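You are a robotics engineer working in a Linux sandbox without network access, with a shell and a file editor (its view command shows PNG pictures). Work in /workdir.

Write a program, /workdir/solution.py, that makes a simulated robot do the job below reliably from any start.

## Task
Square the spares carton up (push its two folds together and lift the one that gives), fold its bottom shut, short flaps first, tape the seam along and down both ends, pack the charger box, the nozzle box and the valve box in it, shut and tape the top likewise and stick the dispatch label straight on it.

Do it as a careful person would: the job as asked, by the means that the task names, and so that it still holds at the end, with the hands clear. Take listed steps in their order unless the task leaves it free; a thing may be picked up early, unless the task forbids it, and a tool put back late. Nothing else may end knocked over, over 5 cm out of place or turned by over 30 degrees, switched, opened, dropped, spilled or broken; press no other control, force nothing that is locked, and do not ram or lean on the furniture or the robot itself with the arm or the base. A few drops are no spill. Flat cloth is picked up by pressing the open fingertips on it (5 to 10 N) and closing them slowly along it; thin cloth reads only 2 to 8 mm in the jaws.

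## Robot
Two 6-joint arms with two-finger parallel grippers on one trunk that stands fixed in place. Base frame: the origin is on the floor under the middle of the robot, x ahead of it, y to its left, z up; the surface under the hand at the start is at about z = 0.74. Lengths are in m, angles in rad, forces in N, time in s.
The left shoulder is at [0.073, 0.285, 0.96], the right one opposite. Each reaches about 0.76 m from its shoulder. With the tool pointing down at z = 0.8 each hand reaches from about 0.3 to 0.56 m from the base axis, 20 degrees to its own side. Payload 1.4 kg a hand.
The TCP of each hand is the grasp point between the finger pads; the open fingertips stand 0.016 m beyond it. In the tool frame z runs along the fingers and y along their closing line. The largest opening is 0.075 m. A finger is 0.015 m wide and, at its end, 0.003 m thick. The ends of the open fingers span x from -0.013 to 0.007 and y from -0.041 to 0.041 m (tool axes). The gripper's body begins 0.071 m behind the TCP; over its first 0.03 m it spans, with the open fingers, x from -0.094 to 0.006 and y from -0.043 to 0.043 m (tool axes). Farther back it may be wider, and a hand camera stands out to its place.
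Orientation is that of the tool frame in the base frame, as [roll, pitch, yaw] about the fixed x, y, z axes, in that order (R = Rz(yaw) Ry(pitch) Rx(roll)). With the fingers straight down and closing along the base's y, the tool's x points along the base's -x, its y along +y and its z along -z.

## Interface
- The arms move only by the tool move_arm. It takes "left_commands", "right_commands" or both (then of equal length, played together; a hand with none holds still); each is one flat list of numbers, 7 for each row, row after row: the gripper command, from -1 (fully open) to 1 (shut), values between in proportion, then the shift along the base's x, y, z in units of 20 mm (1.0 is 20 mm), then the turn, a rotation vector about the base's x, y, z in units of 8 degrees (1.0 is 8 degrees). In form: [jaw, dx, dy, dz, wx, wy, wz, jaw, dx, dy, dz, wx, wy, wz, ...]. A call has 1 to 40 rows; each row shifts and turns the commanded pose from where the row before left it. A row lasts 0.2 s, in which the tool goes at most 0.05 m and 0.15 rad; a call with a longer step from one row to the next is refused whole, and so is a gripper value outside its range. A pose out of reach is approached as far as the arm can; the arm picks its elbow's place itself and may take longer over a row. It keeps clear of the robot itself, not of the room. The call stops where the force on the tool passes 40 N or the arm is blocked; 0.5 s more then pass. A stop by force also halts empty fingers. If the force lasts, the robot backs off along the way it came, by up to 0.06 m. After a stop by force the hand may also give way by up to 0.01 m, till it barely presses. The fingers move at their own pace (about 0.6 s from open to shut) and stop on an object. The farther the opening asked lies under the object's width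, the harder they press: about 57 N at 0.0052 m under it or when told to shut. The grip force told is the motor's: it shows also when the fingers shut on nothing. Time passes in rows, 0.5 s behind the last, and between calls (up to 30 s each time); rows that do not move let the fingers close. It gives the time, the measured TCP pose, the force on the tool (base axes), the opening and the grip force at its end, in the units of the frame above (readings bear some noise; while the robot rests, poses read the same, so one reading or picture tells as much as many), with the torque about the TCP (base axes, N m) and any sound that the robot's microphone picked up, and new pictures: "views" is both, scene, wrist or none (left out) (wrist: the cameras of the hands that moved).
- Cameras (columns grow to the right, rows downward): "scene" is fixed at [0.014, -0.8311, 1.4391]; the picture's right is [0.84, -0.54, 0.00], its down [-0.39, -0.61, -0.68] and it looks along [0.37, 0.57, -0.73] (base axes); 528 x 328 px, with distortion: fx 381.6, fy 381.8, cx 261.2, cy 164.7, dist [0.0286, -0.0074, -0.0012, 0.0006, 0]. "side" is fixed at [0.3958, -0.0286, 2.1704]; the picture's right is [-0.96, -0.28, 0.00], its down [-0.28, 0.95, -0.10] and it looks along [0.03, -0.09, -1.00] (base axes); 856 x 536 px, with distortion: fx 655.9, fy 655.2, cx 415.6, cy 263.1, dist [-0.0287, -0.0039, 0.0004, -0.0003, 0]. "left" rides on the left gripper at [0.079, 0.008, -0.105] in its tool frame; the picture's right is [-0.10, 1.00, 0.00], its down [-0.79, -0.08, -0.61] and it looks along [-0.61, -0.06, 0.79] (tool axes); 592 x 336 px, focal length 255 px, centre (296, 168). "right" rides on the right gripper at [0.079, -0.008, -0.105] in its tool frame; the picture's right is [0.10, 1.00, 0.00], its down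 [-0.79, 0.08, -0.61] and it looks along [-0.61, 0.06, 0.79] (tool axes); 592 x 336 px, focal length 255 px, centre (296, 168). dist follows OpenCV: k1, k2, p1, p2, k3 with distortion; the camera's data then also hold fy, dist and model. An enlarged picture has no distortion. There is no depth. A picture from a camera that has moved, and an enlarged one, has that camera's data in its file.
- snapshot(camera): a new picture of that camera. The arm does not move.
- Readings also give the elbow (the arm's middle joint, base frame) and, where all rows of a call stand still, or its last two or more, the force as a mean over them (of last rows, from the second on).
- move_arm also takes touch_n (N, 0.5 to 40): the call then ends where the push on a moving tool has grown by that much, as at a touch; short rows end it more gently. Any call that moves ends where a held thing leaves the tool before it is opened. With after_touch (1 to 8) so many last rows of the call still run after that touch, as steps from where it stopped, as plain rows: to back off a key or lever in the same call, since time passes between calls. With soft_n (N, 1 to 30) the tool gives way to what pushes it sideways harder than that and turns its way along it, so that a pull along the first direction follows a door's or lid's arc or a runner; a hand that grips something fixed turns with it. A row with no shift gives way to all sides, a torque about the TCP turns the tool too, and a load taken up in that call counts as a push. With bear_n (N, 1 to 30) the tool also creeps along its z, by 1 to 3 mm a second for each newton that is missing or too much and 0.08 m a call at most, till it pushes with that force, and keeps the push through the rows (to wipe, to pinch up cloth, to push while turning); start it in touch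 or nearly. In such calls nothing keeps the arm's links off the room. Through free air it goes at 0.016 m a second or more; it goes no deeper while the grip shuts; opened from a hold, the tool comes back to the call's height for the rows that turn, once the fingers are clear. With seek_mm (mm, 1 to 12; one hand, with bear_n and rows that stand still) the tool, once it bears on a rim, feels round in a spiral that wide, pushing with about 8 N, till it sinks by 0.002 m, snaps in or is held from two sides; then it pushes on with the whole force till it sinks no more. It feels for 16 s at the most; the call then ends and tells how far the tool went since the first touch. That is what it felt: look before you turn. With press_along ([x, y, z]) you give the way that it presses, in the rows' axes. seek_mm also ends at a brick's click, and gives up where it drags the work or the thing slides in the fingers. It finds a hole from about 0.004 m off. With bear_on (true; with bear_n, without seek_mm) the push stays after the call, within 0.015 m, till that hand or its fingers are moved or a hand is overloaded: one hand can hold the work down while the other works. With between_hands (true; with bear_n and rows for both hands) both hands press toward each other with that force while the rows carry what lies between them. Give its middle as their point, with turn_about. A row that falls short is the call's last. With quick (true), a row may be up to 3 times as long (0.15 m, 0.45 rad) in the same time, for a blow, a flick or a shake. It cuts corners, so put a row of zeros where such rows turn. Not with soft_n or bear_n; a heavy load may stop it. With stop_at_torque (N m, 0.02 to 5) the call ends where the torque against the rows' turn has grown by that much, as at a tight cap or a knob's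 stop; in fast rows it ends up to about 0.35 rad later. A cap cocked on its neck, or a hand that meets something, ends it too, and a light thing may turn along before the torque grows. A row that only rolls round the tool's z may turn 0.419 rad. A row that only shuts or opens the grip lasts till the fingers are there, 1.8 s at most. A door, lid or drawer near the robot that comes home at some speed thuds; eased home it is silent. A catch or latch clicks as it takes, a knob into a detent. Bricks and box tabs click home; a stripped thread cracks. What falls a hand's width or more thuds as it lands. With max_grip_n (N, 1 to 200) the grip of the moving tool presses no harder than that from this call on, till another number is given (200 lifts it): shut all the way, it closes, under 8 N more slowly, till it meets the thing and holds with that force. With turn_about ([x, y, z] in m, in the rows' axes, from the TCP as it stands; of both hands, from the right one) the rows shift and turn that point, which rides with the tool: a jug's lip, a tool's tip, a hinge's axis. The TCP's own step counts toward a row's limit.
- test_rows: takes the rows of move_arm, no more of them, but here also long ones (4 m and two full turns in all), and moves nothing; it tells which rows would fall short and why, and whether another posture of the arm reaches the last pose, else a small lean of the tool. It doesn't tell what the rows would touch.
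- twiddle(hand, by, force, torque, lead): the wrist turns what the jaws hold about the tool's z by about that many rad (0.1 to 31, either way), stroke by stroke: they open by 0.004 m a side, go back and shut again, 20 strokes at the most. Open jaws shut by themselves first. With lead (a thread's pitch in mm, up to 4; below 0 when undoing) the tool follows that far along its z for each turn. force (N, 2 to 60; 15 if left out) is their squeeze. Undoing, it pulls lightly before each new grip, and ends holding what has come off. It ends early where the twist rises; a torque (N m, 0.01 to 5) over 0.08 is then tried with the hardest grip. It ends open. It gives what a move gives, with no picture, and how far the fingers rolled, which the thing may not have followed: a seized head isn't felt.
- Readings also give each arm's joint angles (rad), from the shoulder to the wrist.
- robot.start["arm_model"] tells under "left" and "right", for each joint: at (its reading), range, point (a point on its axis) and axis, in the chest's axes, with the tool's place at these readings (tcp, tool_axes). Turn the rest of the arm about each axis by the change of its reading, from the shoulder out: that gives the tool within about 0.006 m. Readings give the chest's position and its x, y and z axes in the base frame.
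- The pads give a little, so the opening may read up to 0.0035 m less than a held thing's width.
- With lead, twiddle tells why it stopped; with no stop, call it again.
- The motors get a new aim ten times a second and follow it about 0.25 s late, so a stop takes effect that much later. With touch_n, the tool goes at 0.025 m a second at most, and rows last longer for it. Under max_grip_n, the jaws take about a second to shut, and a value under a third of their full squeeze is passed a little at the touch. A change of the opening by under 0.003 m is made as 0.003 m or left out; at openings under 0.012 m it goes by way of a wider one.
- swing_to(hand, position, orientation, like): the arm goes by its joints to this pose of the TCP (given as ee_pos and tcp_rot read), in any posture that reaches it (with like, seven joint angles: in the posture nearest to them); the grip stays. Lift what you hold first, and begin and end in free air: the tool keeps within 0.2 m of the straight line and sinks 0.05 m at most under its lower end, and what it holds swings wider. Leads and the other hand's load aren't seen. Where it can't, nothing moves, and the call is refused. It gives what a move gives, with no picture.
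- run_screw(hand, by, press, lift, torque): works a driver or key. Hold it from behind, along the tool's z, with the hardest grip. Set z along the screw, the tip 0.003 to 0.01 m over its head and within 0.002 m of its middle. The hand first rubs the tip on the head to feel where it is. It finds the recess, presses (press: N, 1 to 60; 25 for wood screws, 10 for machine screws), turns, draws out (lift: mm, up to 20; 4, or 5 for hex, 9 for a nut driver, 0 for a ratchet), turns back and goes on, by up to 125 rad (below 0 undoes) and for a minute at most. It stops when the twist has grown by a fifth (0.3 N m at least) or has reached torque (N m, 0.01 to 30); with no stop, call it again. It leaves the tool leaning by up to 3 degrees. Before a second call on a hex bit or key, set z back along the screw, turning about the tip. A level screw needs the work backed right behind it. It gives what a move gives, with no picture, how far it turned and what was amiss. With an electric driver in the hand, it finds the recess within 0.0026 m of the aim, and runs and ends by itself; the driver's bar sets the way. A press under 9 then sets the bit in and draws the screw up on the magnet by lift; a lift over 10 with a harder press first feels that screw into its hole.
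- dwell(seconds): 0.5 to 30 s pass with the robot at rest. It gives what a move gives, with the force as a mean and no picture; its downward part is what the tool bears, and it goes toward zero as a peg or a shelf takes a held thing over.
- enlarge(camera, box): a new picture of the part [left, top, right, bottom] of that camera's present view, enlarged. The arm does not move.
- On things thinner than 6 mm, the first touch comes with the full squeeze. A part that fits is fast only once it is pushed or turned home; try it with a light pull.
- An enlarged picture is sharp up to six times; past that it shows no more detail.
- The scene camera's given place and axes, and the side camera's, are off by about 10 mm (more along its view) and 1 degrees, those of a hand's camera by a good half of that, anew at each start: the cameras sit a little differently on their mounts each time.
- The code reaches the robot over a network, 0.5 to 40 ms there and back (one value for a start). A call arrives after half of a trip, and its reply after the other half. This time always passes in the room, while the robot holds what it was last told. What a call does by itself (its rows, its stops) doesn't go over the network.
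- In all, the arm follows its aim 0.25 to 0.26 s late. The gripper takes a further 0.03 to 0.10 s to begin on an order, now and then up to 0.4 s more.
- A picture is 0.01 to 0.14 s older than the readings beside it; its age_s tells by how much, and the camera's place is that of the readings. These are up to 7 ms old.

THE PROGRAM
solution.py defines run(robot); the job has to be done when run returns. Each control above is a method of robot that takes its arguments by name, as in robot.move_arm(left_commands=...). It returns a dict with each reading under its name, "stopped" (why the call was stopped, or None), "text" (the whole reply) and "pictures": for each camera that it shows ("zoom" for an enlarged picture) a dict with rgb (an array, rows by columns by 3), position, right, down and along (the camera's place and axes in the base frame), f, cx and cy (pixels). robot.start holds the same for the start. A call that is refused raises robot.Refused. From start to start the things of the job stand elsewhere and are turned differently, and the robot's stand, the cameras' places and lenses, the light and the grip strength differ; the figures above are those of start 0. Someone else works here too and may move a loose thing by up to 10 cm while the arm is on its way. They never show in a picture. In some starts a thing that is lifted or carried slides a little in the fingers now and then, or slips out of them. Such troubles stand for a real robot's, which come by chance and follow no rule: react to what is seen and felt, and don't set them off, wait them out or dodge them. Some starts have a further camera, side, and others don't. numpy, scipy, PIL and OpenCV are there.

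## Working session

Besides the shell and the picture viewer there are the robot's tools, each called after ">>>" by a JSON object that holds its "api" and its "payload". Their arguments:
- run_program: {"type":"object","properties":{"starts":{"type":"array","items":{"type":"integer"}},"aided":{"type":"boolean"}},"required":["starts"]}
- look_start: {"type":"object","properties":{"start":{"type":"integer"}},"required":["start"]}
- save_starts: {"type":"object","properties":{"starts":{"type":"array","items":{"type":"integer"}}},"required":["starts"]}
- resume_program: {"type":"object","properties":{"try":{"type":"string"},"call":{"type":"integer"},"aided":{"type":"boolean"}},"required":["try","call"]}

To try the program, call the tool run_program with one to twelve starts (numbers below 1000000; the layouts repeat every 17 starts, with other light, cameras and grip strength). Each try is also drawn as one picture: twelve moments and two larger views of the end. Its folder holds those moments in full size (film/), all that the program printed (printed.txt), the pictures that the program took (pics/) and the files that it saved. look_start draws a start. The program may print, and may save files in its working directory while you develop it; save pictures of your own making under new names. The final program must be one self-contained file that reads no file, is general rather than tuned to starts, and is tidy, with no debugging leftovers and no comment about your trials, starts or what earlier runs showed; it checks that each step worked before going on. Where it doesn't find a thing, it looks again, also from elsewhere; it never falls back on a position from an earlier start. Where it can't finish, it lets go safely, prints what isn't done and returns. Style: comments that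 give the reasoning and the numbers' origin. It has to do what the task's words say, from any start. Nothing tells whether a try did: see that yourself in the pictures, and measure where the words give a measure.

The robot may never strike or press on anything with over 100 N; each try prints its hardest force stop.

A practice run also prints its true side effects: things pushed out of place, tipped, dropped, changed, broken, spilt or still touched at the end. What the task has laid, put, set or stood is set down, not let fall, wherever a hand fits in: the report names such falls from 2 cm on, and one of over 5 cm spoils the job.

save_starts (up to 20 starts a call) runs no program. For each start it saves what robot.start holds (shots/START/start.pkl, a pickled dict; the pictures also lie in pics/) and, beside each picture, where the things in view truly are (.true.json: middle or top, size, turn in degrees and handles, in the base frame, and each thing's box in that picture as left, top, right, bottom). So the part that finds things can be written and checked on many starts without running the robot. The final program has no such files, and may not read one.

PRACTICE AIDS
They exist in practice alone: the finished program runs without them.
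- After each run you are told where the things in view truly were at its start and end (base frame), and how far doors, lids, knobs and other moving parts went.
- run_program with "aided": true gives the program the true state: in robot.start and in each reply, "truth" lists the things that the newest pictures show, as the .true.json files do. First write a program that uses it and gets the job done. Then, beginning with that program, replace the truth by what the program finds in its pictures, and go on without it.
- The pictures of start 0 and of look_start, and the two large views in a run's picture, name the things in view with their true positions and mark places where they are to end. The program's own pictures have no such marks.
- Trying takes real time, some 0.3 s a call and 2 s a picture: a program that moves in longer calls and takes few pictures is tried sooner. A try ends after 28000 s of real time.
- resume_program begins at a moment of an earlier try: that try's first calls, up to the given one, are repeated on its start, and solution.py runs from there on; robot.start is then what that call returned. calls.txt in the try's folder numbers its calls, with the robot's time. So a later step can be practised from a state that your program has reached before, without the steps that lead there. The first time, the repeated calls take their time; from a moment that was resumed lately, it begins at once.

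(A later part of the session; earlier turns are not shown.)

```bash
cd /workdir; cat dev/kin.py dev/rig2.py
```

```text
import numpy as np
from scipy.spatial.transform import Rotation as Rot
X,Y,Z=np.eye(3)
def Ry(a): c,s=np.cos(a),np.sin(a); return np.array([[c,0,s],[0,1,0],[-s,0,c]])
def Rz(a): c,s=np.cos(a),np.sin(a); return np.array([[c,-s,0],[s,c,0],[0,0,1]])
def Rx(a): c,s=np.cos(a),np.sin(a); return np.array([[1,0,0],[0,c,-s],[0,s,c]])
LIM=np.array([[-2.58309, 3.01942], [-1.53589, 2.05949], [0.03491, 3.05433], [-1.53589, 1.53589], [0.03491, 3.10669], [-2.05949, 2.05949]])
UP,FORE,BEND,L3,L4,OFF=0.264,np.hypot(.245,.06),np.arctan2(.06,.245),0.074,0.1663,0.044
TOOL=np.column_stack([-Z,Y,X])
def chain(h,q):
    sg=1 if h=='right' else -1
    b=np.array([.06,-sg*.3,.96]); R1=Rz(sg*q[0]); sh=b+R1[:,0]*.02
    R2=R1@Ry(q[1]); el=sh+R2[:,2]*UP
    R3=R2@Ry(q[2]-np.pi/2); wr=el+R3@np.array([.245,0,.06])
    R4=R3@Ry(q[3]); w5=wr+R4[:,0]*L3
    R5=R4@Rz(-sg*(q[4]-np.pi/2)); R6=R5@Rx(sg*q[5])
    p=w5+R6@np.array([L4,0,-OFF])
    return p,R6@TOOL,np.array([b,sh,el,wr,w5,w5]),np.array([sg*Z,R1[:,1],R1[:,1],R1[:,1],-sg*R4[:,2],sg*R5[:,0]])
def fk(h,q): return chain(h,q)[:2]
def jac(h,q):
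    p,R,pts,ax=chain(h,q); return np.vstack([np.cross(ax,p-pts).T,ax.T])
def ik(h,p,R):
    """returns q, and reach slack (m; negative: out of reach)"""
    sg=1 if h=='right' else -1
    w5=p-R[:,2]*L4-R[:,0]*OFF-np.array([.06,-sg*.3,.96])
    a=np.arctan2(w5[1],w5[0]); R6=Rz(-a)@R@TOOL.T
    z=R6[:,0]; pitch=np.arctan2(-z[2],z[0])
    if pitch<-2: pitch+=2*np.pi
    yaw=np.arcsin(np.clip(z[1],-1,1))
    M=Rz(-yaw)@Ry(-pitch)@R6; roll=np.arctan2(M[2,1],M[1,1])
    r=np.hypot(w5[0],w5[1])-.02-L3*np.cos(pitch); hgt=w5[2]+L3*np.sin(pitch)
    d=np.hypot(r,hgt); slack=UP+FORE-d
    c=np.clip((d*d-UP**2-FORE**2)/(2*UP*FORE),-1,1); e=np.arccos(c)
    q2=np.arctan2(r,hgt)-np.arctan2(FORE*np.sin(e),UP+FORE*c)
    q3=e+BEND
    q4=pitch-(q2+q3-np.pi/2)
    return np.array([sg*a,q2,q3,q4,np.pi/2-sg*yaw,sg*roll]),slack
def margin(q): return np.minimum(q-LIM[:,0],LIM[:,1]-q)
from base import *
import kin
def fkx(h,q,x):
    sg=1 if h=='right' else -1
    q=q+x['off']; dp=x['dp'].reshape(6,3)
    if 'E' not in x: x['E']=Rot.from_rotvec(x['dr'].reshape(6,3)).as_matrix()
    E=x['E']
    p=A(.06,-sg*.3,.96)+dp[0]; R=E[0]@kin.Rz(sg*q[0])
    p=p+R@(A(.02,0,0)+dp[1]); R=R@E[1]@kin.Ry(q[1])
    p=p+R@(A(0,0,.264)+dp[2]); R=R@E[2]@kin.Ry(q[2]-np.pi/2)
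    p=p+R@(A(.245,0,.06)+dp[3]); R=R@E[3]@kin.Ry(q[3])
    p=p+R@(A(.074,0,0)+dp[4]); R=R@E[4]@kin.Rz(-sg*(q[4]-np.pi/2))
    p=p+R@dp[5]; R=R@E[5]@kin.Rx(sg*q[5])
    return p+R@A(.1663,0,-.044),R@kin.TOOL
LAG=A(.006,.013,.013,.017,.017,.016)
KP=A(80,80,80,10,10,10)
class Rig2(Rig):
    def __init__(s,robot,layout,state=None):
        s.des=None; s.F={h:np.zeros(3) for h in('left','right')}; s.fpt={h:A(0,0,TIP) for h in s.F}
        Rig.__init__(s,robot,state)
        cal=pickle.load(open('/workdir/dev/cal.pkl','rb')); s.cal={h:cal[(layout,h)] for h in s.cmd}
        if s.des is None:
            s.des={h:s.true(h) for h in s.cmd}; s.dir={h:np.zeros(6) for h in s.cmd}; s.bias={h:np.zeros(6) for h in s.cmd}
            s.qd={h:s.qm(h) for h in s.cmd}; s.load={h:None for h in s.cmd}
    def save(s):
        pickle.dump({k:getattr(s,k) for k in('cmd','jaw','mem','cams','model','n','des','dir','bias','qd','load','F','fpt')},open(f'state_{s.n}.pkl','wb'))
    def qm(s,h): return kin.ik(h,*s.pose(h))[0]
    def true(s,h): return fkx(h,s.qm(h),s.cal[h])
    def toq(s,h,p,R):
        pr,Rr=p,R
        for _ in range(3):
            q,sl=kin.ik(h,pr,Rr); pt,Rt=fkx(h,q,s.cal[h]); pn,Rn=kin.fk(h,q); pr=p+pn-pt; Rr=R@Rt.T@Rn
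        return kin.ik(h,pr,Rr)
    def show(s,h,tag=''):
        p,R=s.true(h); c,C=s.des[h]
        s.log(tag,h[0],p,'err',np.round((p-c)*1e3).astype(int),'deg',np.round(np.degrees(rv(R@C.T)),1),'F',np.round(s.r[h+'_ft_force']).astype(int),'w%.1f'%(s.r[h+'_gripper_width']*1e3),'q',np.round(s.q(h),2))
    def qcmd(s,h,q,F=None):
        q2=q+LAG*s.dir[h]+s.bias[h]
        if s.load[h] is not None:
            m,c=s.load[h]; p,R,pts,ax=kin.chain(h,q)
            q2=q2+np.einsum('ij,ij->i',ax,np.cross(p+R@c-pts,Z*9.8*m))/KP
        if F is not None and F.any():
            p,R,pts,ax=kin.chain(h,q); q2=q2+np.einsum('ij,ij->i',ax,np.cross(p+R@s.fpt[h]-pts,F))/KP
        return np.clip(q2,kin.LIM[:,0]+.005,kin.LIM[:,1]-.005)
    def move(s,left=None,right=None,v=0.15,w=0.6,hold=0,tag='',joint=False,quiet=False,**kw):
        way={h:(x if isinstance(x,list) else [x]) for h,x in(('left',left),('right',right)) if x is not None}
        n=max(len(x) for x in way.values()); path={h:[] for h in way}
        cur={h:s.des[h] for h in way}; jaw=dict(s.jaw); warn=set(); F0=dict(s.F); F1=dict(s.F)
        for i in range(n):
            seg={}; k=1
            for h,x in way.items():
                t=x[min(i,len(x)-1)]
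                p=cur[h][0] if t[0] is None else np.array(t[0],float); R=cur[h][1] if t[1] is None else t[1]
                if len(t)>2 and t[2] is not None: jaw[h]=t[2]
                F0[h]=F1[h]
                if len(t)>3 and t[3] is not None: F1[h]=np.array(t[3],float); k=max(k,int(np.linalg.norm(F1[h]-F0[h])/4))
                seg[h]=(cur[h],(p,R),p-cur[h][0],rv(R@cur[h][1].T)); cur[h]=(p,R)
                k=max(k,int(np.ceil(max(np.linalg.norm(seg[h][2])/(v*.2),np.linalg.norm(seg[h][3])/(w*.2))-1e-6)))
            for h in way:
                a,b,dp,dr=seg[h]
                if joint: qa,qb=s.toq(h,*a)[0],s.toq(h,*b)[0]
                for j in range(1,k+1):
                    if joint: q=qa+(qb-qa)*j/k; pose=fkx(h,q,s.cal[h])
                    else:
                        pose=(a[0]+dp*j/k,Rot.from_rotvec(dr*j/k).as_matrix()@a[1]); q,sl=s.toq(h,*pose)
                        if sl<0: warn.add(h+' reach')
                    for jj in np.where(kin.margin(q)<0)[0]: warn.add(f'{h} J{jj+1}')
                    path[h].append((q,pose,jaw[h],F0[h]+(F1[h]-F0[h])*j/k))
        if warn: s.log('WARN',warn)
        for h in way: path[h]+=[path[h][-1]]*hold
        rows={h:[] for h in way}; st=[]; cmd=dict(s.cmd)
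        for i in range(len(next(iter(path.values())))):
            d={}
            for h in way:
                q,pose,jw,s.F[h]=path[h][i]
                s.dir[h]=np.clip(s.dir[h]+(q-s.qd[h])/0.003,-1,1); s.qd[h]=q
                p,R=kin.fk(h,s.qcmd(h,q,s.F[h])); d[h]=(p-cmd[h][0],rv(R@cmd[h][1].T))
            k=int(np.ceil(max(1,*[max(np.linalg.norm(a)/.049,np.linalg.norm(b)/.148) for a,b in d.values()])))
            for j in range(k):
                for h in way:
                    rows[h].append([path[h][i][2],*(d[h][0]/k/.02),*(d[h][1]/k/D(8))])
                    cmd[h]=(cmd[h][0]+d[h][0]/k,Rot.from_rotvec(d[h][1]/k).as_matrix()@cmd[h][1])
                st.append(dict(cmd))
        m=len(st)
        for a in range(0,m,40):
            r=s.call('move_arm',**{h+'_commands':[float(x) for row in rows[h][a:a+40] for x in row] for h in way},**kw)
            for h in way: s.cmd[h]=st[min(a+40,m)-1][h]; s.jaw[h]=rows[h][min(a+40,m)-1][0]; s.des[h]=cur[h]
            extra=[l for l in r['text'].split('\n') if not l.startswith(('left_','right_','time_s','chest','left joints','right joints','stops so far','stopped in'))]
            if extra: s.log('TEXT',extra)
            if r['stopped']:
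                s.log('STOP',r['stopped'][:70])
                for h in s.cmd: s.cmd[h]=s.pose(h); s.des[h]=s.true(h); s.qd[h]=s.qm(h); s.dir[h]*=0; s.F[h]=np.zeros(3)
                break
        if not quiet:
            for h in way: s.show(h,tag)
        s.save()
        return r
    def trim(s,*hs):
        for h in hs: s.bias[h]=s.bias[h]-(s.qm(h)-s.qd[h])
        for h in hs:
            e=s.qd[h]-s.qm(h); flip=(np.abs(e)>0.004)&(e*s.dir[h]<0)
            s.dir[h][flip]=np.sign(e[flip]); s.bias[h][flip]-=e[flip]*0.5
        return s.move(**{h:(None,None) for h in hs},tag='trim')
    def resync(s,h):
        p,R=s.pose(h); s.swing(h,p+Z*0.01,R); s.qd[h]=kin.ik(h,*s.cmd[h])[0]; s.des[h]=fkx(h,s.qd[h],s.cal[h]); s.bias[h]=np.zeros(6); s.dir[h]=np.zeros(6)
    def park(s,h,q=(-.7,-.3,2.0,1.2,1.57,0)): s.move(**{h:fkx(h,np.array(q),s.cal[h])},joint=True,v=0.2,w=0.7,quiet=True)
ROLLER=A(0.136,0.053,0)
def gunR(lead,lean):
    """gun axes (f,l,axis) for travel direction lead (horizontal); lean 0: points down, 90: points against the travel"""
    lead=unit(lead); f=-Z*np.cos(D(lean))-lead*np.sin(D(lean)); l=lead*np.cos(D(lean))-Z*np.sin(D(lean))
    return np.column_stack([f,l,np.cross(f,l)])
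def guntool(g,roller,G):
    gp,T=g.mem['grip']; return (np.asarray(roller)+G@(gp-ROLLER),G@T)
def gunnow(g):
    gp,T=g.mem['grip']; p,R=g.true('right'); G=R@T.T; return p+G@(ROLLER-gp),G
def pickgun(g,beta=25,f0=-0.058):
    h='right'
    t=g.things()['red tape gun']; a=D(t['yaw']); f=A(np.cos(a),np.sin(a),0); l=np.cross(-Z,f); c=np.array(t['centre'])
    G=np.column_stack([f,l,-Z]); gp=A(f0,0.0175,0.004); b=D(beta); T=frame(A(np.sin(b),0,np.cos(b)),x=-X)
    g.mem['grip']=(gp,T); p=c+G@gp; R=G@T; g.mem['gunhome']=(p,R)
    g.move(right=(p-R[:,2]*0.1,R,-0.5),joint=True,v=0.2)
    g.move(right=(p-R[:,2]*0.03,R)); g.move(right=(p,R),v=0.05)
    g.move(right=(p,R,1),hold=5)
    g.load[h]=(0.55,T.T@(A(0.015,0,0)-gp))
    g.move(right=(p+Z*0.12,R),v=0.08)
def pickrev(g,c,yaw,beta=15,f0=-0.048,turn=15):
    h='right'
    def GG(a): f=A(np.cos(D(a)),np.sin(D(a)),0); return np.column_stack([f,np.cross(-Z,f),-Z])
    gp=A(f0,0.0175,0.002); b=D(beta); T=frame(A(np.sin(b),0,np.cos(b)),x=X)
    g.mem['grip']=(gp,T); p=np.array(c)+GG(yaw)@gp; R=GG(yaw+turn)@T; g.mem['gunhome']=(p,R)
    g.move(right=(p-R[:,2]*0.1,R,-0.7,np.zeros(3)),joint=True,v=0.2,quiet=True)
    g.move(right=(p-R[:,2]*0.03,R),quiet=True); g.move(right=(p,R),v=0.05)
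    g.move(right=(p,R,1),hold=5)
    g.load[h]=(0.55,T.T@(A(0.015,0,0)-gp)); g.fpt[h]=T.T@(ROLLER-gp)
    g.move(right=(p+Z*0.12,R),v=0.08)
def gshow(g,tag=''):
    r,G=gunnow(g); t=g.things().get('red tape gun')
    g.log(tag,'roller',r,'axis',G[:,2],'lean %.0f'%np.degrees(np.arctan2(-G[2,1],-G[2,0])),'F',np.round(g.r['right_ft_force']).astype(int),'w%.1f'%(g.r['right_gripper_width']*1e3),'' if t is None else ('dtruth',np.round((np.array(t['centre'])-(r-G@ROLLER))*1e3)))
def lead_of(gam): return A(np.cos(D(gam)),np.sin(D(gam)),0)
PALM={'left':(60,-1,20),'right':(45,1,12)}
def palm(h,C,gam,t,half=0.1235,F=0,jaw=-1):
    inw,side,n0=PALM[h]; lead=lead_of(gam); w=np.cross(lead,Z); i=lead if h=='right' else -lead
    n=D(n0+t); z=i*np.sin(D(inw))+(w*np.cos(n)-Z*np.sin(n))*np.cos(D(inw)); R=frame(z,x=i*side)
    edge=(0.007 if side>0 else -0.013)
    return (*tipose(C-i*half-R[:,0]*edge,R),jaw,i*F)
def cstate(g,tag=''):
    g.call('snapshot',camera='side'); g.truth(tag)
def body(yaw,t):
    u=A(np.cos(D(yaw)),np.sin(D(yaw)),0); w=np.cross(Z,u)
    return rot(-u,D(t))@np.column_stack([u,w,Z])
def flapgrip(s,al,side=-1,depth=0.019,half=0.1375):
    z=A(np.sin(D(al)),np.cos(D(al)),0); x=side*A(np.cos(D(al)),-np.sin(D(al)),0)
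    return A(s,-half+depth,0.087),frame(z,x=x)
def standup(g,c0,y0,c1,y1,s=-0.04,al=58,t0=12,shots=False,up=0.1375,dn=0.1375):
    gp,T=flapgrip(s,al,half=up)
    def pose(t,lift=0.0):
        f=t/90; B=body(y0+(y1-y0)*f,t); hh=0.74+dn*np.sin(D(t))+0.0885*np.cos(D(t))+lift
        c=np.r_[np.array(c0[:2])*(1-f)+np.array(c1[:2])*f,hh]
        return c+B@gp,body(y0+(y1-y0)*f,t0+t*(90-t0)/90)@T
    p,R=pose(0); w=body(y0,0)[:,1]
    g.move(left=(p-w*0.06+Z*0.06,R,-1),joint=True,v=0.2,quiet=True)
    g.move(left=(p-w*0.06,R),quiet=True); g.move(left=(p,R),v=0.06)
    if shots: g.shot('pre',p)
    g.move(left=(p,R,1),hold=4)
    g.move(left=[pose(t,0.015) for t in range(5,46,10)],v=0.08,w=0.4)
    if shots: g.shot('45',p)
    g.move(left=[pose(t,0.015) for t in range(50,91,10)],v=0.08,w=0.4)
    if shots: g.shot('90',p)
    p,R=pose(90); g.move(left=(p,R),v=0.04)
    g.move(left=(p,R,-0.2),hold=3); g.move(left=(p+Z*0.02-R[:,2]*0.06,R),v=0.08)
def axes(yaw):
    u=A(np.cos(D(yaw)),np.sin(D(yaw)),0); return u,np.cross(Z,u)
def foldR(h,yaw,lean=30,fwd=10):
    u,w=axes(yaw); i=u if h=='left' else -u
    return frame(-Z+i*np.tan(D(lean))+w*np.tan(D(fwd)),x=-i)
def shortpt(h,c,yaw,hz,phi,r,dw=0,off=0.008):
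    u,w=axes(yaw); i=u if h=='left' else -u; a=D(phi)
    return A(c[0],c[1],hz)-i*0.1218+w*dw+r*(Z*np.cos(a)+i*np.sin(a))+off*(Z*np.sin(a)-i*np.cos(a))
def fR(h,yaw,lean,fwd,psi):
    u,w=axes(yaw); i=u if h=='left' else -u
    return frame(-Z+i*np.tan(D(lean))+w*np.tan(D(fwd)),x=-i*np.cos(D(psi))-w*np.sin(D(psi)))
def longpt(sg,c,yaw,hz,psi,r,du=0,off=0.008):
    """sg=-1 near flap, +1 far flap"""
    u,w=axes(yaw); i=-sg*w; a=D(psi)
    return A(c[0],c[1],hz)-i*0.0868+u*du+r*(Z*np.cos(a)+i*np.sin(a))+off*(Z*np.sin(a)-i*np.cos(a))
def cpose(g):
    g.call('snapshot',camera='side'); g.truth(); t=g.things().get('c inside')
    if t is None: return g.mem['cp']
    g.mem['cp']=(A(*t['top'][:2]),t['yaw']); return g.mem['cp']
def lR(yaw,az,tilt,psi=0):
    u,w=axes(yaw); d=u*np.cos(D(az))+w*np.sin(D(az)); z=d*np.sin(D(tilt))-Z*np.cos(D(tilt))
    return frame(z,x=-d)@rot(Z,D(psi))
def jawfor(o): return 1-2*o/0.075
def foldlong(g,c,yaw,hz,shots=False,tilt=58,az=10,uhold=-0.06,Fh=16):
    u,w=axes(yaw); RL=lR(yaw,az,tilt); RR=lR(yaw,125,42); n=RL[:,1]*np.sign(RL[:,1]@w)
    def nrm(sg,psi): return -sg*w*np.cos(D(psi))-Z*np.sin(D(psi))
    def L(psi,o=0.035,du=-0.01,r=0.07,F=0,up=0):
        return (*tipose(longpt(1,c,yaw,hz,psi,r,du,0.004)-n*o/2+Z*up,RL),jawfor(o),F*nrm(1,psi))
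    def Rr(psi,du=-0.01,r=0.07,F=0,up=0): return (*tipose(longpt(-1,c,yaw,hz,psi,r,du)+Z*up,RR),1,F*nrm(-1,psi))
    g.move(left=L(-12,0.05,up=0.05),right=Rr(-30,up=0.02),joint=True,quiet=True)
    g.move(left=L(-12,0.05),right=Rr(-15),v=0.08)
    if shots: g.shot('pre',A(*c,.95))
    g.move(left=[L(p,F=f) for p,f in((0,0),(15,1.5),(30,3),(40,4))],right=[Rr(p,F=f) for p,f in((0,0),(15,1.5),(30,3),(40,4))],v=0.05)
    if shots: g.shot('40',A(*c,.95))
    g.move(left=[L(p,du=d,F=5) for p,d in((42,-.015),(45,-.025),(50,-.04))],right=[Rr(p,du=d,F=f,r=r) for p,d,f,r in((55,0,5,.07),(72,.02,6,.065),(90,.04,9,.06))],v=0.05)
    if shots: g.shot('near',A(*c,.95))
    hold=(*tipose(A(*c,hz+0.008)+u*uhold,RL),-1,-Z*Fh)
    g.move(left=[L(62,du=uhold,F=6),L(72,0.075,du=uhold,F=7,r=.06),hold],v=0.05)
    if shots: g.shot('both',A(*c,.95))
    g.move(right=[Rr(90,.04,.06),Rr(90,.06,.03,up=0.08)])
def foldlong(g,c,yaw,hz,shots=False,tilt=58,az=8,uhold=-0.05,Fh=13):
    u,w=axes(yaw); RL=lR(yaw,az,tilt); RR=lR(yaw,125,42)
    def nrm(sg,psi): return -sg*w*np.cos(D(psi))-Z*np.sin(D(psi))
    def L(psi,du=0,r=0.072,F=0,up=0,o=0): return (*tipose(longpt(1,c,yaw,hz,psi,r,du,0.007)+Z*up,RL),jawfor(o),F*nrm(1,psi))
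    def Rr(psi,du=0,r=0.072,F=0,up=0): return (*tipose(longpt(-1,c,yaw,hz,psi,r,du,0.009)+Z*up,RR),1,F*nrm(-1,psi))
    g.move(left=L(-20,up=0.05),right=Rr(-30,up=0.02),joint=True,quiet=True)
    g.move(left=L(-20),right=Rr(-20),v=0.08); g.trim('left','right')
    if shots: g.shot('pre',A(*c,.95))
    seq=((0,0,0),(10,4,0),(20,6,0),(35,6,0),(50,6,0))
    g.move(left=[L(p,F=f) for p,f,d in seq],right=[Rr(p,F=f) for p,f,d in seq],v=0.05)
    if shots: g.shot('50',A(*c,.95))
    seq=((62,6,.015),(76,7,.03),(90,8,.04))
    g.move(left=[L(p,-d,F=f,r=.067) for p,f,d in seq],right=[Rr(p,d,F=f,r=.067) for p,f,d in seq],v=0.05)
    if shots: g.shot('90',A(*c,.95))
    def hold(F,up=0): return (*tipose(A(*c,hz+0.008+up)+u*uhold,RL),jawfor(0.04),-Z*F)
    g.move(left=[L(84,-.04,F=5,r=.067),hold(5,0.006),hold(Fh)],v=0.03)
    if shots: g.shot('both',A(*c,.95))
    g.move(right=[Rr(90,.04,.06),Rr(90,.06,.03,up=0.08)])
def fest(g,h):
    """force on the tool point from the joints' lag behind the command (friction of known direction removed)"""
    qc=kin.ik(h,*g.cmd[h])[0]; q=g.qm(h); p,R,pts,ax=kin.chain(h,q)
    tau=(qc-q-LAG*g.dir[h]-g.bias[h])*KP
    if g.load[h] is not None:
        m,c=g.load[h]; tau=tau-np.einsum('ij,ij->i',ax,np.cross(p+R@c-pts,Z*9.8*m))
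    Jm=np.cross(ax,p+R@g.fpt[h]-pts); W=1/(LAG*KP)
    return np.linalg.lstsq(Jm*W[:,None],tau*W,rcond=None)[0]
def tshow(g,c,yaw,tag=''):
    u,w=axes(yaw); r,G=gunnow(g); d=r-A(*c,.93); F=fest(g,'right'); FL=fest(g,'left')
    g.log(tag,'roller s %.0f w %.0f z %.0f'%(-d@u*1e3,d@w*1e3,d[2]*1e3),'lean %.0f'%np.degrees(np.arctan2(G[:,0]@u,-G[2,0])),'push lead %.1f w %.1f z %.1f'%(-F@u,F@w,F[2]),'left z %.1f'%FL[2])
def gunfit(g,G0=None):
    from scipy.optimize import least_squares
    t=g.things().get('red tape gun')
    if t is None: return None
    if G0 is None: G0=gunnow(g)[1]
    c=np.array(t['centre']); d=np.array(t['handles'][0])-c
    def res(x):
        G=Rot.from_rotvec(x).as_matrix()@G0; hz=np.hypot(G[0,0],G[1,0])
        return np.r_[(G@A(-.0935,.0175,0)-d)/.0005,(np.degrees(np.arccos(-G[2,2]))-t['tilt'])/.3,((np.degrees(np.arctan2(G[1,0],G[0,0]))-t['yaw']+180)%360-180)/.3*hz]
    r=least_squares(res,np.zeros(3)); return c,Rot.from_rotvec(r.x).as_matrix()@G0,r.cost
def regrip(g):
    o=gunfit(g)
    if o is None: g.log('no gun'); return
    c,G,cost=o; p,R=g.true('right'); T0=g.mem['grip'][1]; gp=G.T@(p-c); T=G.T@R
    g.log('regrip gp',gp*1e3,'turn',np.round(np.degrees(rv(T@T0.T)),1),'cost %.1f'%cost)
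    g.mem['grip']=(gp,T); g.fpt['right']=T.T@(ROLLER-gp)
```

```bash
cd /workdir; cat dev/base.py dev/sph.py dev/camfit.py dev/calfit2.py dev/dry.py dev/l dev/ortho.py dev/survey.py dev/sheet.py
```

```text
import numpy as np, json, time, os, sys, pickle
import cv2
from scipy.spatial.transform import Rotation as Rot
np.set_printoptions(precision=3, suppress=True, linewidth=200)
TABLE=0.74
D=np.deg2rad
def A(*a): return np.array(a,float)
def unit(v): v=np.asarray(v,float); return v/np.linalg.norm(v)
def rot(axis,ang): return Rot.from_rotvec(unit(axis)*ang).as_matrix()
def rv(R): return Rot.from_matrix(R).as_rotvec()
X,Y,Z=np.eye(3)
def frame(z,x=None,y=None):
    z=unit(z)
    if x is not None:
        x=unit(np.asarray(x,float)-z*np.dot(x,z)); y=np.cross(z,x)
    else:
        y=unit(np.asarray(y,float)-z*np.dot(y,z)); x=np.cross(y,z)
    return np.column_stack([x,y,z])
DOWN=frame(-Z,x=-X)
TIP=0.016
J=[0,1,3,4,5,6]
class Kin:
    def __init__(s,m,chest=(0,0,0.96)):
        c=np.array(chest)
        s.q0=np.array(m['at'])[J]; s.lim=np.array(m['range'])[J]
        s.pt=np.array(m['point'])[J]+c; s.ax=np.array([unit(a) for a in np.array(m['axis'])[J]])
        s.p0=np.array(m['tcp'])+c; s.R0=Rot.from_matrix(np.array(m['tool_axes']).T).as_matrix()
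    def chain(s,q):
        R=np.eye(3); t=np.zeros(3); pts=[]; axs=[]
        Rs=Rot.from_rotvec(s.ax*(np.asarray(q)-s.q0)[:,None]).as_matrix()
        for i in range(6):
            pts.append(R@s.pt[i]+t); axs.append(R@s.ax[i])
            t=t+R@(s.pt[i]-Rs[i]@s.pt[i]); R=R@Rs[i]
        return R@s.p0+t, R@s.R0, np.array(pts), np.array(axs)
    def fk(s,q): return s.chain(q)[:2]
    def ik(s,p,R,q,it=60):
        q=np.array(q,float)
        for _ in range(it):
            pp,RR,pts,axs=s.chain(q)
            e=np.r_[p-pp,0.2*rv(R@RR.T)]
            if np.linalg.norm(e)<1e-4: break
            Jm=np.vstack([np.cross(axs,pp-pts).T,0.2*axs.T])
            dq=Jm.T@np.linalg.solve(Jm@Jm.T+1e-4*np.eye(6),e)
            dq*=min(1,0.4/np.abs(dq).max())
            q=np.clip(q+dq,s.lim[:,0],s.lim[:,1])
        return q,np.linalg.norm(e)
    def margin(s,q): return np.minimum(q-s.lim[:,0],s.lim[:,1]-q)
def project(pic,P):
    P=np.atleast_2d(P)-np.array(pic['position'])
    z=P@np.array(pic['along']); x=P@np.array(pic['right'])/z; y=P@np.array(pic['down'])/z
    if 'dist' in pic:
        k1,k2,p1,p2,k3=pic['dist']; r=x*x+y*y; f=1+k1*r+k2*r*r+k3*r**3
        x,y=x*f+2*p1*x*y+p2*(r+2*x*x),y*f+p1*(r+2*y*y)+2*p2*x*y
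    return np.c_[pic['f']*x+pic['cx'],pic.get('fy',pic['f'])*y+pic['cy']]
def onplane(pic,uv,z):
    uv=np.atleast_2d(uv).astype(float)
    d=np.outer((uv[:,0]-pic['cx'])/pic['f'],pic['right'])+np.outer((uv[:,1]-pic['cy'])/pic.get('fy',pic['f']),pic['down'])+np.array(pic['along'])
    o=np.array(pic['position']); return o+d*((z-o[2])/d[:,2])[:,None]
class Rig:
    def __init__(s,robot,state=None):
        s.robot=robot; s.r=robot.start; s.n=0; s.logf=open('log.txt','w'); s.t0=time.time()
        s.cmd={h:s.pose(h) for h in ('left','right')}
        s.jaw={h:-1.0 for h in s.cmd}; s.mem={}
        s.cams={k:{a:b for a,b in v.items() if a!='rgb'} for k,v in robot.start['pictures'].items()}
        s.model=robot.start.get('arm_model')
        if state:
            st=pickle.load(open(state,'rb')); s.__dict__.update(st)
        s.kin={h:Kin(s.model[h]) for h in s.cmd}
    def save(s):
        pickle.dump({k:getattr(s,k) for k in('cmd','jaw','mem','cams','model','n')},open(f'state_{s.n}.pkl','wb'))
    def log(s,*a):
        print(f'[{s.n} {s.r["time_s"]:.0f}s]',*a,file=s.logf); s.logf.flush()
    def call(s,name,**kw):
        r=getattr(s.robot,name)(**kw); s.n+=1
        if 'left_ee_pos' in r: s.r=r
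        s.last=r
        if name in("snapshot","dwell") and hasattr(s,"des"): s.save()
        return r
    def pose(s,h): return np.array(s.r[h+'_ee_pos']),Rot.from_euler('xyz',s.r[h+'_tcp_rot']).as_matrix()
    def q(s,h): return np.array(s.r[h+'_joint angles'])[J]
    def show(s,h,tag=''):
        p,R=s.pose(h); c,C=s.cmd[h]
        s.log(tag,h[0],'p',p,'err mm',np.round((p-c)*1e3,1),'deg',np.round(np.degrees(rv(R@C.T)),1),'F',np.array(s.r[h+'_ft_force']),'w',s.r[h+'_gripper_width'],'q',np.round(s.q(h),2))
    def move(s,left=None,right=None,v=0.15,w=0.6,hold=0,tag='',**kw):
        """each of left/right: a waypoint (p,R[,jaw]) or a list of them; None entries keep the value"""
        way={h:(x if isinstance(x,list) else [x]) for h,x in(('left',left),('right',right)) if x is not None}
        n=max(len(x) for x in way.values()); rows={h:[] for h in way}; path={h:[] for h in way}
        cur={h:s.cmd[h] for h in way}; jaw=dict(s.jaw)
        for i in range(n):
            seg={}; k=1
            for h,x in way.items():
                t=x[min(i,len(x)-1)]
                p=cur[h][0] if t[0] is None else np.array(t[0],float); R=cur[h][1] if t[1] is None else t[1]
                if len(t)>2 and t[2] is not None: jaw[h]=t[2]
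                seg[h]=(p-cur[h][0],rv(R@cur[h][1].T))
                k=max(k,int(np.ceil(max(np.linalg.norm(seg[h][0])/min(v*.2,.049),np.linalg.norm(seg[h][1])/min(w*.2,.148))-1e-6)))
            for h in way:
                for j in range(k):
                    rows[h].append([jaw[h],*(seg[h][0]/k/0.02),*(seg[h][1]/k/D(8))])
                    cur[h]=(cur[h][0]+seg[h][0]/k,Rot.from_rotvec(seg[h][1]/k).as_matrix()@cur[h][1]); path[h].append(cur[h])
        for h in way:
            for j in range(hold): rows[h].append([jaw[h]]+[0]*6); path[h].append(cur[h])
        m=len(next(iter(rows.values())))
        for a in range(0,m,40):
            r=s.call('move_arm',**{h+'_commands':[float(x) for row in rows[h][a:a+40] for x in row] for h in way},**kw)
            for h in way:
                s.cmd[h]=path[h][min(a+40,m)-1]; s.jaw[h]=rows[h][min(a+40,m)-1][0]
            extra=[l for l in r['text'].split('\n') if not l.startswith(('left_','right_','time_s','chest','left joints','right joints'))]
            if extra: s.log('TEXT',extra)
            if r['stopped']:
                s.log('STOP',r['stopped'])
                for h in way: s.cmd[h]=s.pose(h)
                break
        for h in way: s.show(h,tag)
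        s.save()
        return r
    def swing(s,h,p,R,like=None):
        kw={} if like is None else dict(like=[float(x) for x in np.insert(like,2,0)])
        r=s.call('swing_to',hand=h,position=[float(x) for x in p],orientation=[float(x) for x in Rot.from_matrix(R).as_euler('xyz')],**kw)
        s.cmd[h]=(np.array(p,float),R); s.show(h,'swing'); s.save(); return r
    def zoom(s,cam,c,rad):
        pic=s.cams[cam]; uv=project(pic,c)[0]; d=np.dot(np.array(c)-pic['position'],pic['along']); hh=pic['f']*rad/d; ww=hh*1.6
        W,H={'scene':(528,328),'side':(856,536)}[cam]
        ww=min(ww,W/2); hh=min(hh,H/2)
        u=np.clip(uv[0],ww,W-ww); v=np.clip(uv[1],hh,H-hh)
        r=s.call('enlarge',camera=cam,box=[int(u-ww),int(v-hh),int(u+ww),int(v+hh)]); s.save()
        return r['pictures']['zoom']
    def shot(s,name,c,rad=0.22,cams=('scene','side')):
        ims=[]
        for cam in cams:
            if cam in('left','right'): im=s.call('snapshot',camera=cam)['pictures'][cam]['rgb']; s.save()
            else: im=s.zoom(cam,c,rad)['rgb']
            ims.append(cv2.resize(np.asarray(im),(400,248),interpolation=cv2.INTER_AREA))
        im=np.hstack(ims)[:,:,::-1].copy(); cv2.putText(im,f'{s.n} {name}',(4,14),0,0.5,(0,255,255),1)
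        cv2.imwrite(f'shot_{s.n:03d}.png',im)
        s.truth(name)
    def things(s):
        return {t['name'].replace('spares carton','c'):t for t in (s.last if hasattr(s,'last') else s.robot.start).get('truth') or []}
    def truth(s,tag=''):
        T=s.things()
        if not T: return
        o=[]
        for n,t in T.items():
            if n in('c','red tape gun'): o.append(f"{n}:{t['centre']} y{t['yaw']:.0f} t{t['tilt']}")
            elif 'now' in t: o.append(''.join(w[0] for w in n.split()[1:])+f":{t['now']:.1f}")
        s.log('T',tag,' '.join(o))
        json.dump(T,open(f'truth_{s.n}.json','w'))
def tipose(tip,R): return (np.asarray(tip,float)-R[:,2]*TIP,R)
from rig2 import *
def line(a,b,r0,r1,n): return [(*(np.array(a)+(np.array(b)-a)*t),r0+(r1-r0)*t) for t in np.linspace(0,1,n)]
def handsph(o):
    S=[]
    for sg in(1,-1):
        S+=line((-.003,sg*(o/2+.002),.010),(-.004,sg*(o/2+.011),-.06),.008,.013,6)
        S+=line((-.02,sg*(o/2+.005),-.005),(-.078,sg*(o/2+.011),-.065),.007,.013,5)
    for x in(-.075,-.044,-.012):
        for y in(-.04,0,.04): S.append((x,y,-.088,.021))
    S+=line((-.044,0,-.12),(-.044,0,-.166),.038,.04,3)
    S+=line((.01,0,-.112),(.06,0,-.112),.01,.01,4); S.append((.087,0,-.112,.026))
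    return np.array(S)
def arm(h,q,o=0,_c={}):
    if o not in _c: _c[o]=handsph(o)
    H=_c[o]; p,R,pts,ax=kin.chain(h,q)
    S=np.array(line(pts[1],pts[2],.055,.05,5)+line(pts[2],pts[3],.048,.04,7)+line(pts[3],pts[4],.042,.042,3))
    return np.vstack([np.c_[p+H[:,:3]@R.T,H[:,3]],S])
GUN=np.array(line((-.148,.0175,0),(-.04,.0175,0),.017,.017,7)+[(.031+.03*np.cos(a),-.007+.03*np.sin(a),z,.025) for a in np.arange(8)*np.pi/4 for z in(-.006,.006)]+line((.136,.053,-.018),(.136,.053,.018),.012,.012,3)+line((.11,.035,-.015),(.11,.035,.015),.015,.015,2)+[(-.04,-.022,.018,.016)])
def gun(roller,G): return np.c_[roller+(GUN[:,:3]-ROLLER)@G.T,GUN[:,3]]
def gap(a,b): return (np.linalg.norm(a[:,None,:3]-b[None,:,:3],axis=2)-a[:,None,3]-b[None,:,3]).min()
def boxgap(S,c,B,half):
    q=np.abs((S[:,:3]-c)@B)-half
    return np.linalg.norm(np.maximum(q,0),axis=1)+np.minimum(q.max(1),0)-S[:,3]
def jm(h,p,R):
    q,sl=kin.ik(h,p,R); m=np.r_[kin.margin(q),sl*10]; m[4]-=0.25; return q,m
def gtool(roller,G,beta=15,f0=-.055):
    T=frame(A(np.sin(D(beta)),0,np.cos(D(beta))),x=X); return roller+G@(A(f0,.0175,.002)-ROLLER),G@T
import sys; sys.path.insert(0,'/workdir/dev')
from base import *
import kin
from scipy.optimize import least_squares
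from scipy.ndimage import map_coordinates
def segs(G):
    lf,sf,g1,g2=G   # long flap edge, short flap edge, gaps
    # carton frame: u along the long side from the left fold, v across, z
    S=[]
    for s in(1,-1):
        S+=[((.01,s*lf,.7435),(.16,s*lf,.7435),(0,s)),((.25,s*lf,.7535),(.40,s*lf,.7535),(0,s)),
            ((g1,s*.055,.7435),(g1,s*.125,.7435),(-1,0)),((.41-g2,s*.055,.7515),(.41-g2,s*.125,.7515),(1,0))]
    return S
def campose(pic,x):
    C=np.column_stack([pic['right'],pic['down'],pic['along']]); C=Rot.from_matrix(C).as_matrix()
    C=Rot.from_rotvec(x[3:6]).as_matrix()@C
    return dict(pic,position=np.array(pic['position'])+x[:3],right=C[:,0],down=C[:,1],along=C[:,2])
def measure(pic,pts,nrm,tan,rng):
    rgb=pic['rgb'].astype(np.float32); F=cv2.GaussianBlur(rgb,(0,0),0.6); 
    uv=project(pic,pts); t=project(pic,pts+tan*.002)-uv; n=np.c_[t[:,1],-t[:,0]]; n/=np.linalg.norm(n,axis=1)[:,None]
    n*=np.sign(((project(pic,pts+nrm*.002)-uv)*n).sum(1))[:,None]
    s=np.arange(-rng-3,rng+3.01,0.5); P=uv[:,None]+s[None,:,None]*n[:,None]
    c=np.stack([map_coordinates(F[...,k],[P[...,1],P[...,0]],order=1,cval=0) for k in range(3)],-1)
    f=(c[...,0]-c[...,1])/(c.sum(-1)+20)
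    tanm=(f>0.03)&(c[...,0]>c[...,2]*1.2)&(c[...,0]>70); gr=(f<-0.04)&(c[...,1]>c[...,2])
    d=c[...,0]-c[...,1]; gd=d[:,4:-8]-d[:,8:-4]
    ok=tanm[:,:-12]&gr[:,12:]
    sc=np.where(ok,gd,0); i=sc.argmax(1); good=(sc.max(1)>10)&(i>0)&(i<sc.shape[1]-1); i=np.clip(i,1,sc.shape[1]-2); r=np.arange(len(i))
    a,b,cc=gd[r,i-1],gd[r,i],gd[r,i+1]; off=np.clip(0.5*(a-cc)/(a-2*b+cc-1e-9),-1,1)
    return uv+(s[i+6]+0.5*off)[:,None]*n,n,good
def world(T,G):
    t=T['c left wall']; ax=-unit(t['axis']); ax[2]=0; u=np.cross(ax,Z); o=np.array(t['centre'])-u*0.085; o[2]=0
    P=[];N=[];Tn=[];I=[]
    for i,(a,b,n) in enumerate(segs(G)):
        for f in np.linspace(0,1,14):
            p=np.array(a)*(1-f)+np.array(b)*f; P.append(o+u*p[0]+ax*p[1]+Z*p[2]); N.append(u*n[0]+ax*n[1]); Tn.append(u*n[1]-ax*n[0]); I.append(i)
    return map(np.array,(P,N,Tn,I))
if __name__=='__main__':
  for run in sys.argv[1:]:
    T,P0,data=pickle.load(open(run+'/data.pkl','rb')); G=[.138,.134,.002,.002]
    P,N,Tn,I=world(T,G); out=[]
    for h,q,(p,R),pic,dq in data:
        x=np.zeros(6)
        for rng in(35,20,8,4,3):
            uv,n,good=measure(campose(pic,x),P,N,Tn,rng)
            f=lambda x:np.r_[((project(campose(pic,x),P)-uv)*n).sum(1)[good],x[:3]/0.05,x[3:]/.2]
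            r=least_squares(f,x,loss='soft_l1',f_scale=0.5); x=r.x
        sd=np.sqrt(np.diag(np.linalg.inv(r.jac.T@r.jac)))*0.5
        c=campose(pic,x); dR=Rot.from_rotvec(x[3:]).as_matrix(); tcp=c['position']+dR@(p-pic['position'])
        out.append((h,q,dq,pic,uv[good],n[good],np.where(good)[0],x,sd))
        if run.endswith('10'): print(h[0],np.round(q,1),'n',good.sum(),'rms %.2f'%r.fun[:-6].std(),'tcp',np.round((tcp-p)*1e3),'rot tool',np.round(np.degrees(R.T@x[3:]),1),'sd %.0f'%(sd[:3].max()*1e3))
    pickle.dump((T,out),open(run+'/meas.pkl','wb'))
import sys; sys.path.insert(0,'/workdir/dev')
from base import *
import kin
from camfit import world
from calfit import sets,gtorque
from scipy.optimize import least_squares
def fkx(h,q,dp,dr):
    """dp: (7,3) origin errors before each joint and at the tool; dr: (7,3) small turns there"""
    sg=1 if h=='right' else -1
    E=Rot.from_rotvec(dr).as_matrix()
    p=A(.06,-sg*.3,.96)+dp[0]; R=E[0]@kin.Rz(sg*q[0])
    p=p+R@(A(.02,0,0)+dp[1]); R=R@E[1]@kin.Ry(q[1])
    p=p+R@(A(0,0,.264)+dp[2]); R=R@E[2]@kin.Ry(q[2]-np.pi/2)
    p=p+R@(A(.245,0,.06)+dp[3]); R=R@E[3]@kin.Ry(q[3])
    p=p+R@(A(.074,0,0)+dp[4]); R=R@E[4]@kin.Rz(-sg*(q[4]-np.pi/2))
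    p=p+R@dp[5]; R=R@E[5]@kin.Rx(sg*q[5])
    return p+R@A(.1663,0,-.044),R@kin.TOOL
NAMES=dict(off=(6,.04),cp=(3,.005),cr=(3,.01),flex=(6,.005),dir=(6,.005),lash=(6,.005),gain=(6,.02),dp=(18,.003),dr=(18,.01),f=(1,.01),sin=(6,.01),cos=(6,.01),k1=(1,.02))
def unpack(y,use):
    x={k:np.zeros(n) for k,(n,s) in NAMES.items()}; i=0
    for k in use: n,s=NAMES[k]; x[k]=y[i:i+n]*s; i+=n
    return x
def camof(h,q,pic,x,dq,tg,o,C):
    qq=q+x['off']+x['flex']*tg+x['dir']*np.sign(dq)+x['lash']*np.tanh(tg/.1)+x['gain']*(q-A(.3,.2,1.7,1,1.5,0))+x['sin']*np.sin(q)+x['cos']*np.cos(q)
    p,R=fkx(h,qq,x['dp'].reshape(6,3),x['dr'].reshape(6,3)); C=R@Rot.from_rotvec(x['cr']).as_matrix()@C
    return dict(pic,position=p+R@(o+x['cp']),right=C[:,0],down=C[:,1],along=C[:,2],f=pic['f']*(1+x['f'][0]),dist=[x['k1'][0],0,0,0,0])
def fit(T,h,o,use):
    P=list(world(T,[.138,.134,.002,.002]))[0]; oc=[]
    for q,dq,pic,*_ in o:
        p,R=kin.fk(h,q); oc.append((R.T@(pic['position']-p),R.T@Rot.from_matrix(np.column_stack([pic['right'],pic['down'],pic['along']])).as_matrix()))
    def f(y):
        x=unpack(y,use)
        return np.r_[np.concatenate([((project(camof(h,q,pic,x,dq,tg,*c),P[idx])-uv)*n).sum(1) for (q,dq,pic,uv,n,idx,tg),c in zip(o,oc)]),y*0.7]
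    r=least_squares(f,np.zeros(sum(NAMES[k][0] for k in use)),loss='soft_l1',f_scale=0.7,max_nfev=12)
    return unpack(r.x,use),np.median(np.abs(r.fun))*1.48
if __name__=='__main__':
  B=['off','cp','cr','dir']
  for run,h,T,o in sets[:4]:
    print(run,h,end=' ')
    for use in([],['flex'],['lash'],['gain'],['dp'],['dr'],['f','k1'],['sin','cos']):
        x,e=fit(T,h,o,B+use); print(use,'%.2f'%e,end=' ')
    x,e=fit(T,h,o,B+['flex','lash','dp','dr','f','k1']); print('all %.2f'%e)
    for k in B+['flex','lash','dp','dr','f','k1']: print('   ',k,np.round(x[k]*1e3).astype(int))
"""dry run of solution.py: no robot, only the planner's warnings"""
import sys,os; sys.path.insert(0,'/workdir/dev'); sys.path.insert(0,'/workdir')
import rig2,base
from rig2 import *
os.makedirs('/tmp/dry',exist_ok=True); os.chdir('/tmp/dry')
st=pickle.load(open('/workdir/shots/10/start.pkl','rb'))
class Fake:
    start=st
def call(s,name,**kw):
    s.n+=1; r=dict(s.r); r['text']=''; r['stopped']=None; s.r=s.last=r; return r
base.Rig.call=call; base.Rig.save=rig2.Rig2.save=lambda s:None
base.Rig.shot=lambda *a,**k:None; base.Rig.truth=lambda *a,**k:None
base.Rig.log=lambda s,*a: print(s.n,*a) if isinstance(a[0],str) and a[0] in('WARN','DRY') else None
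rig2.Rig2.show=lambda s,h,tag='': print(s.n,tag,h[0],s.des[h][0],np.round(s.qd[h],2)) if len(sys.argv)>1 else None
rig2.Rig2.true=lambda s,h: s.des[h] if s.des else fkx(h,s.qm(h),s.cal[h])
rig2.Rig2.trim=lambda *a:None
import solution; solution.run(Fake()); print('dry ok')
#!/bin/bash
d=$(ls -d /workdir/runs/* | tail -1); python3 /workdir/dev/sheet.py $d ${1:-2}; cut -c1-${2:-260} $d/log.txt
import sys; sys.path.insert(0,'/workdir/dev')
from base import *
def load(f):
    p=json.load(open(f+'.json')); p['rgb']=cv2.imread(f+'.png')[:,:,::-1]; return p
def ortho(pic,o,u,v,ext,res=0.0005):
    a=np.arange(ext[0],ext[1],res); b=np.arange(ext[2],ext[3],res)
    P=np.array(o)+a[None,:,None]*np.array(u)+b[:,None,None]*np.array(v)
    uv=project(pic,P.reshape(-1,3)).reshape(len(b),len(a),2).astype(np.float32)
    im=cv2.remap(np.ascontiguousarray(pic['rgb']),uv[...,0],uv[...,1],cv2.INTER_CUBIC)
    return im
def grid(im,ext,res,step=0.02):
    im=im.copy()
    for x in np.arange(np.ceil(ext[0]/step)*step,ext[1],step):
        c=int(round((x-ext[0])/res)); im[::4,min(c,im.shape[1]-1)]=255; cv2.putText(im,'%d'%round(x*1000),(c+1,10),0,0.35,(255,255,0),1)
    for y in np.arange(np.ceil(ext[2]/step)*step,ext[3],step):
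        c=int(round((y-ext[2])/res)); im[min(c,im.shape[0]-1),::4]=255; cv2.putText(im,'%d'%round(y*1000),(1,c-1),0,0.35,(255,255,0),1)
    return im
import sys; sys.path.insert(0,'/workdir/dev')
from base import *
S=400
def ortho(pic,z=0.74):
    xs=np.arange(0.9,0.1,-1/S); ys=np.arange(0.4,-0.85,-1/S); YY,XX=np.meshgrid(ys,xs)
    uv=project(pic,np.c_[XX.ravel(),YY.ravel(),np.full(XX.size,z)]).astype(np.float32).reshape(*XX.shape,2)
    return cv2.remap(np.asarray(pic['rgb']),uv[...,0],uv[...,1],cv2.INTER_LINEAR)
def px(x,y): return int((0.4-y)*S),int((0.9-x)*S)
ims=[]
for s in range(17):
    st=pickle.load(open(f'shots/{s}/start.pkl','rb')); im=ortho(st['pictures']['side'])[:,:,::-1].copy()
    for x in np.arange(.2,.85,.1): cv2.line(im,px(x,.4),px(x,-.85),(255,255,255) if abs(x-.3)<.01 or abs(x-.6)<.01 else (130,130,130),1)
    for y in np.arange(-.8,.4,.2): cv2.line(im,px(.1,y),px(.9,y),(255,255,255) if abs(y)<.01 else (130,130,130),1)
    cv2.putText(im,str(s),(4,24),0,0.9,(0,255,255),2); ims.append(im)
ims.append(ims[0]*0)
cv2.imwrite('pics/a.png',np.vstack([np.hstack(ims[i:i+3]) for i in range(0,18,3)]))
import sys,glob,cv2,numpy as np
d=sys.argv[1] if len(sys.argv)>1 and sys.argv[1]!='-' else sorted(glob.glob('/workdir/runs/*'))[-1]
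cols=int(sys.argv[2]) if len(sys.argv)>2 else 2
fs=sorted(glob.glob(d+'/shot_*.png'))
if len(sys.argv)>3: fs=fs[int(sys.argv[3]):int(sys.argv[4])]
ims=[cv2.imread(f) for f in fs]
if ims:
    w=max(i.shape[1] for i in ims); h=max(i.shape[0] for i in ims)
    ims=[np.pad(i,((0,h-i.shape[0]),(0,w-i.shape[1]),(0,0))) for i in ims]
    while len(ims)%cols: ims.append(np.zeros_like(ims[0]))
    im=np.vstack([np.hstack(ims[i:i+cols]) for i in range(0,len(ims),cols)])
    if im.shape[1]>1600: im=cv2.resize(im,None,fx=1600/im.shape[1],fy=1600/im.shape[1],interpolation=cv2.INTER_AREA)
    cv2.imwrite('/workdir/pics/sheet.png',im)
print(d,len(fs))
```

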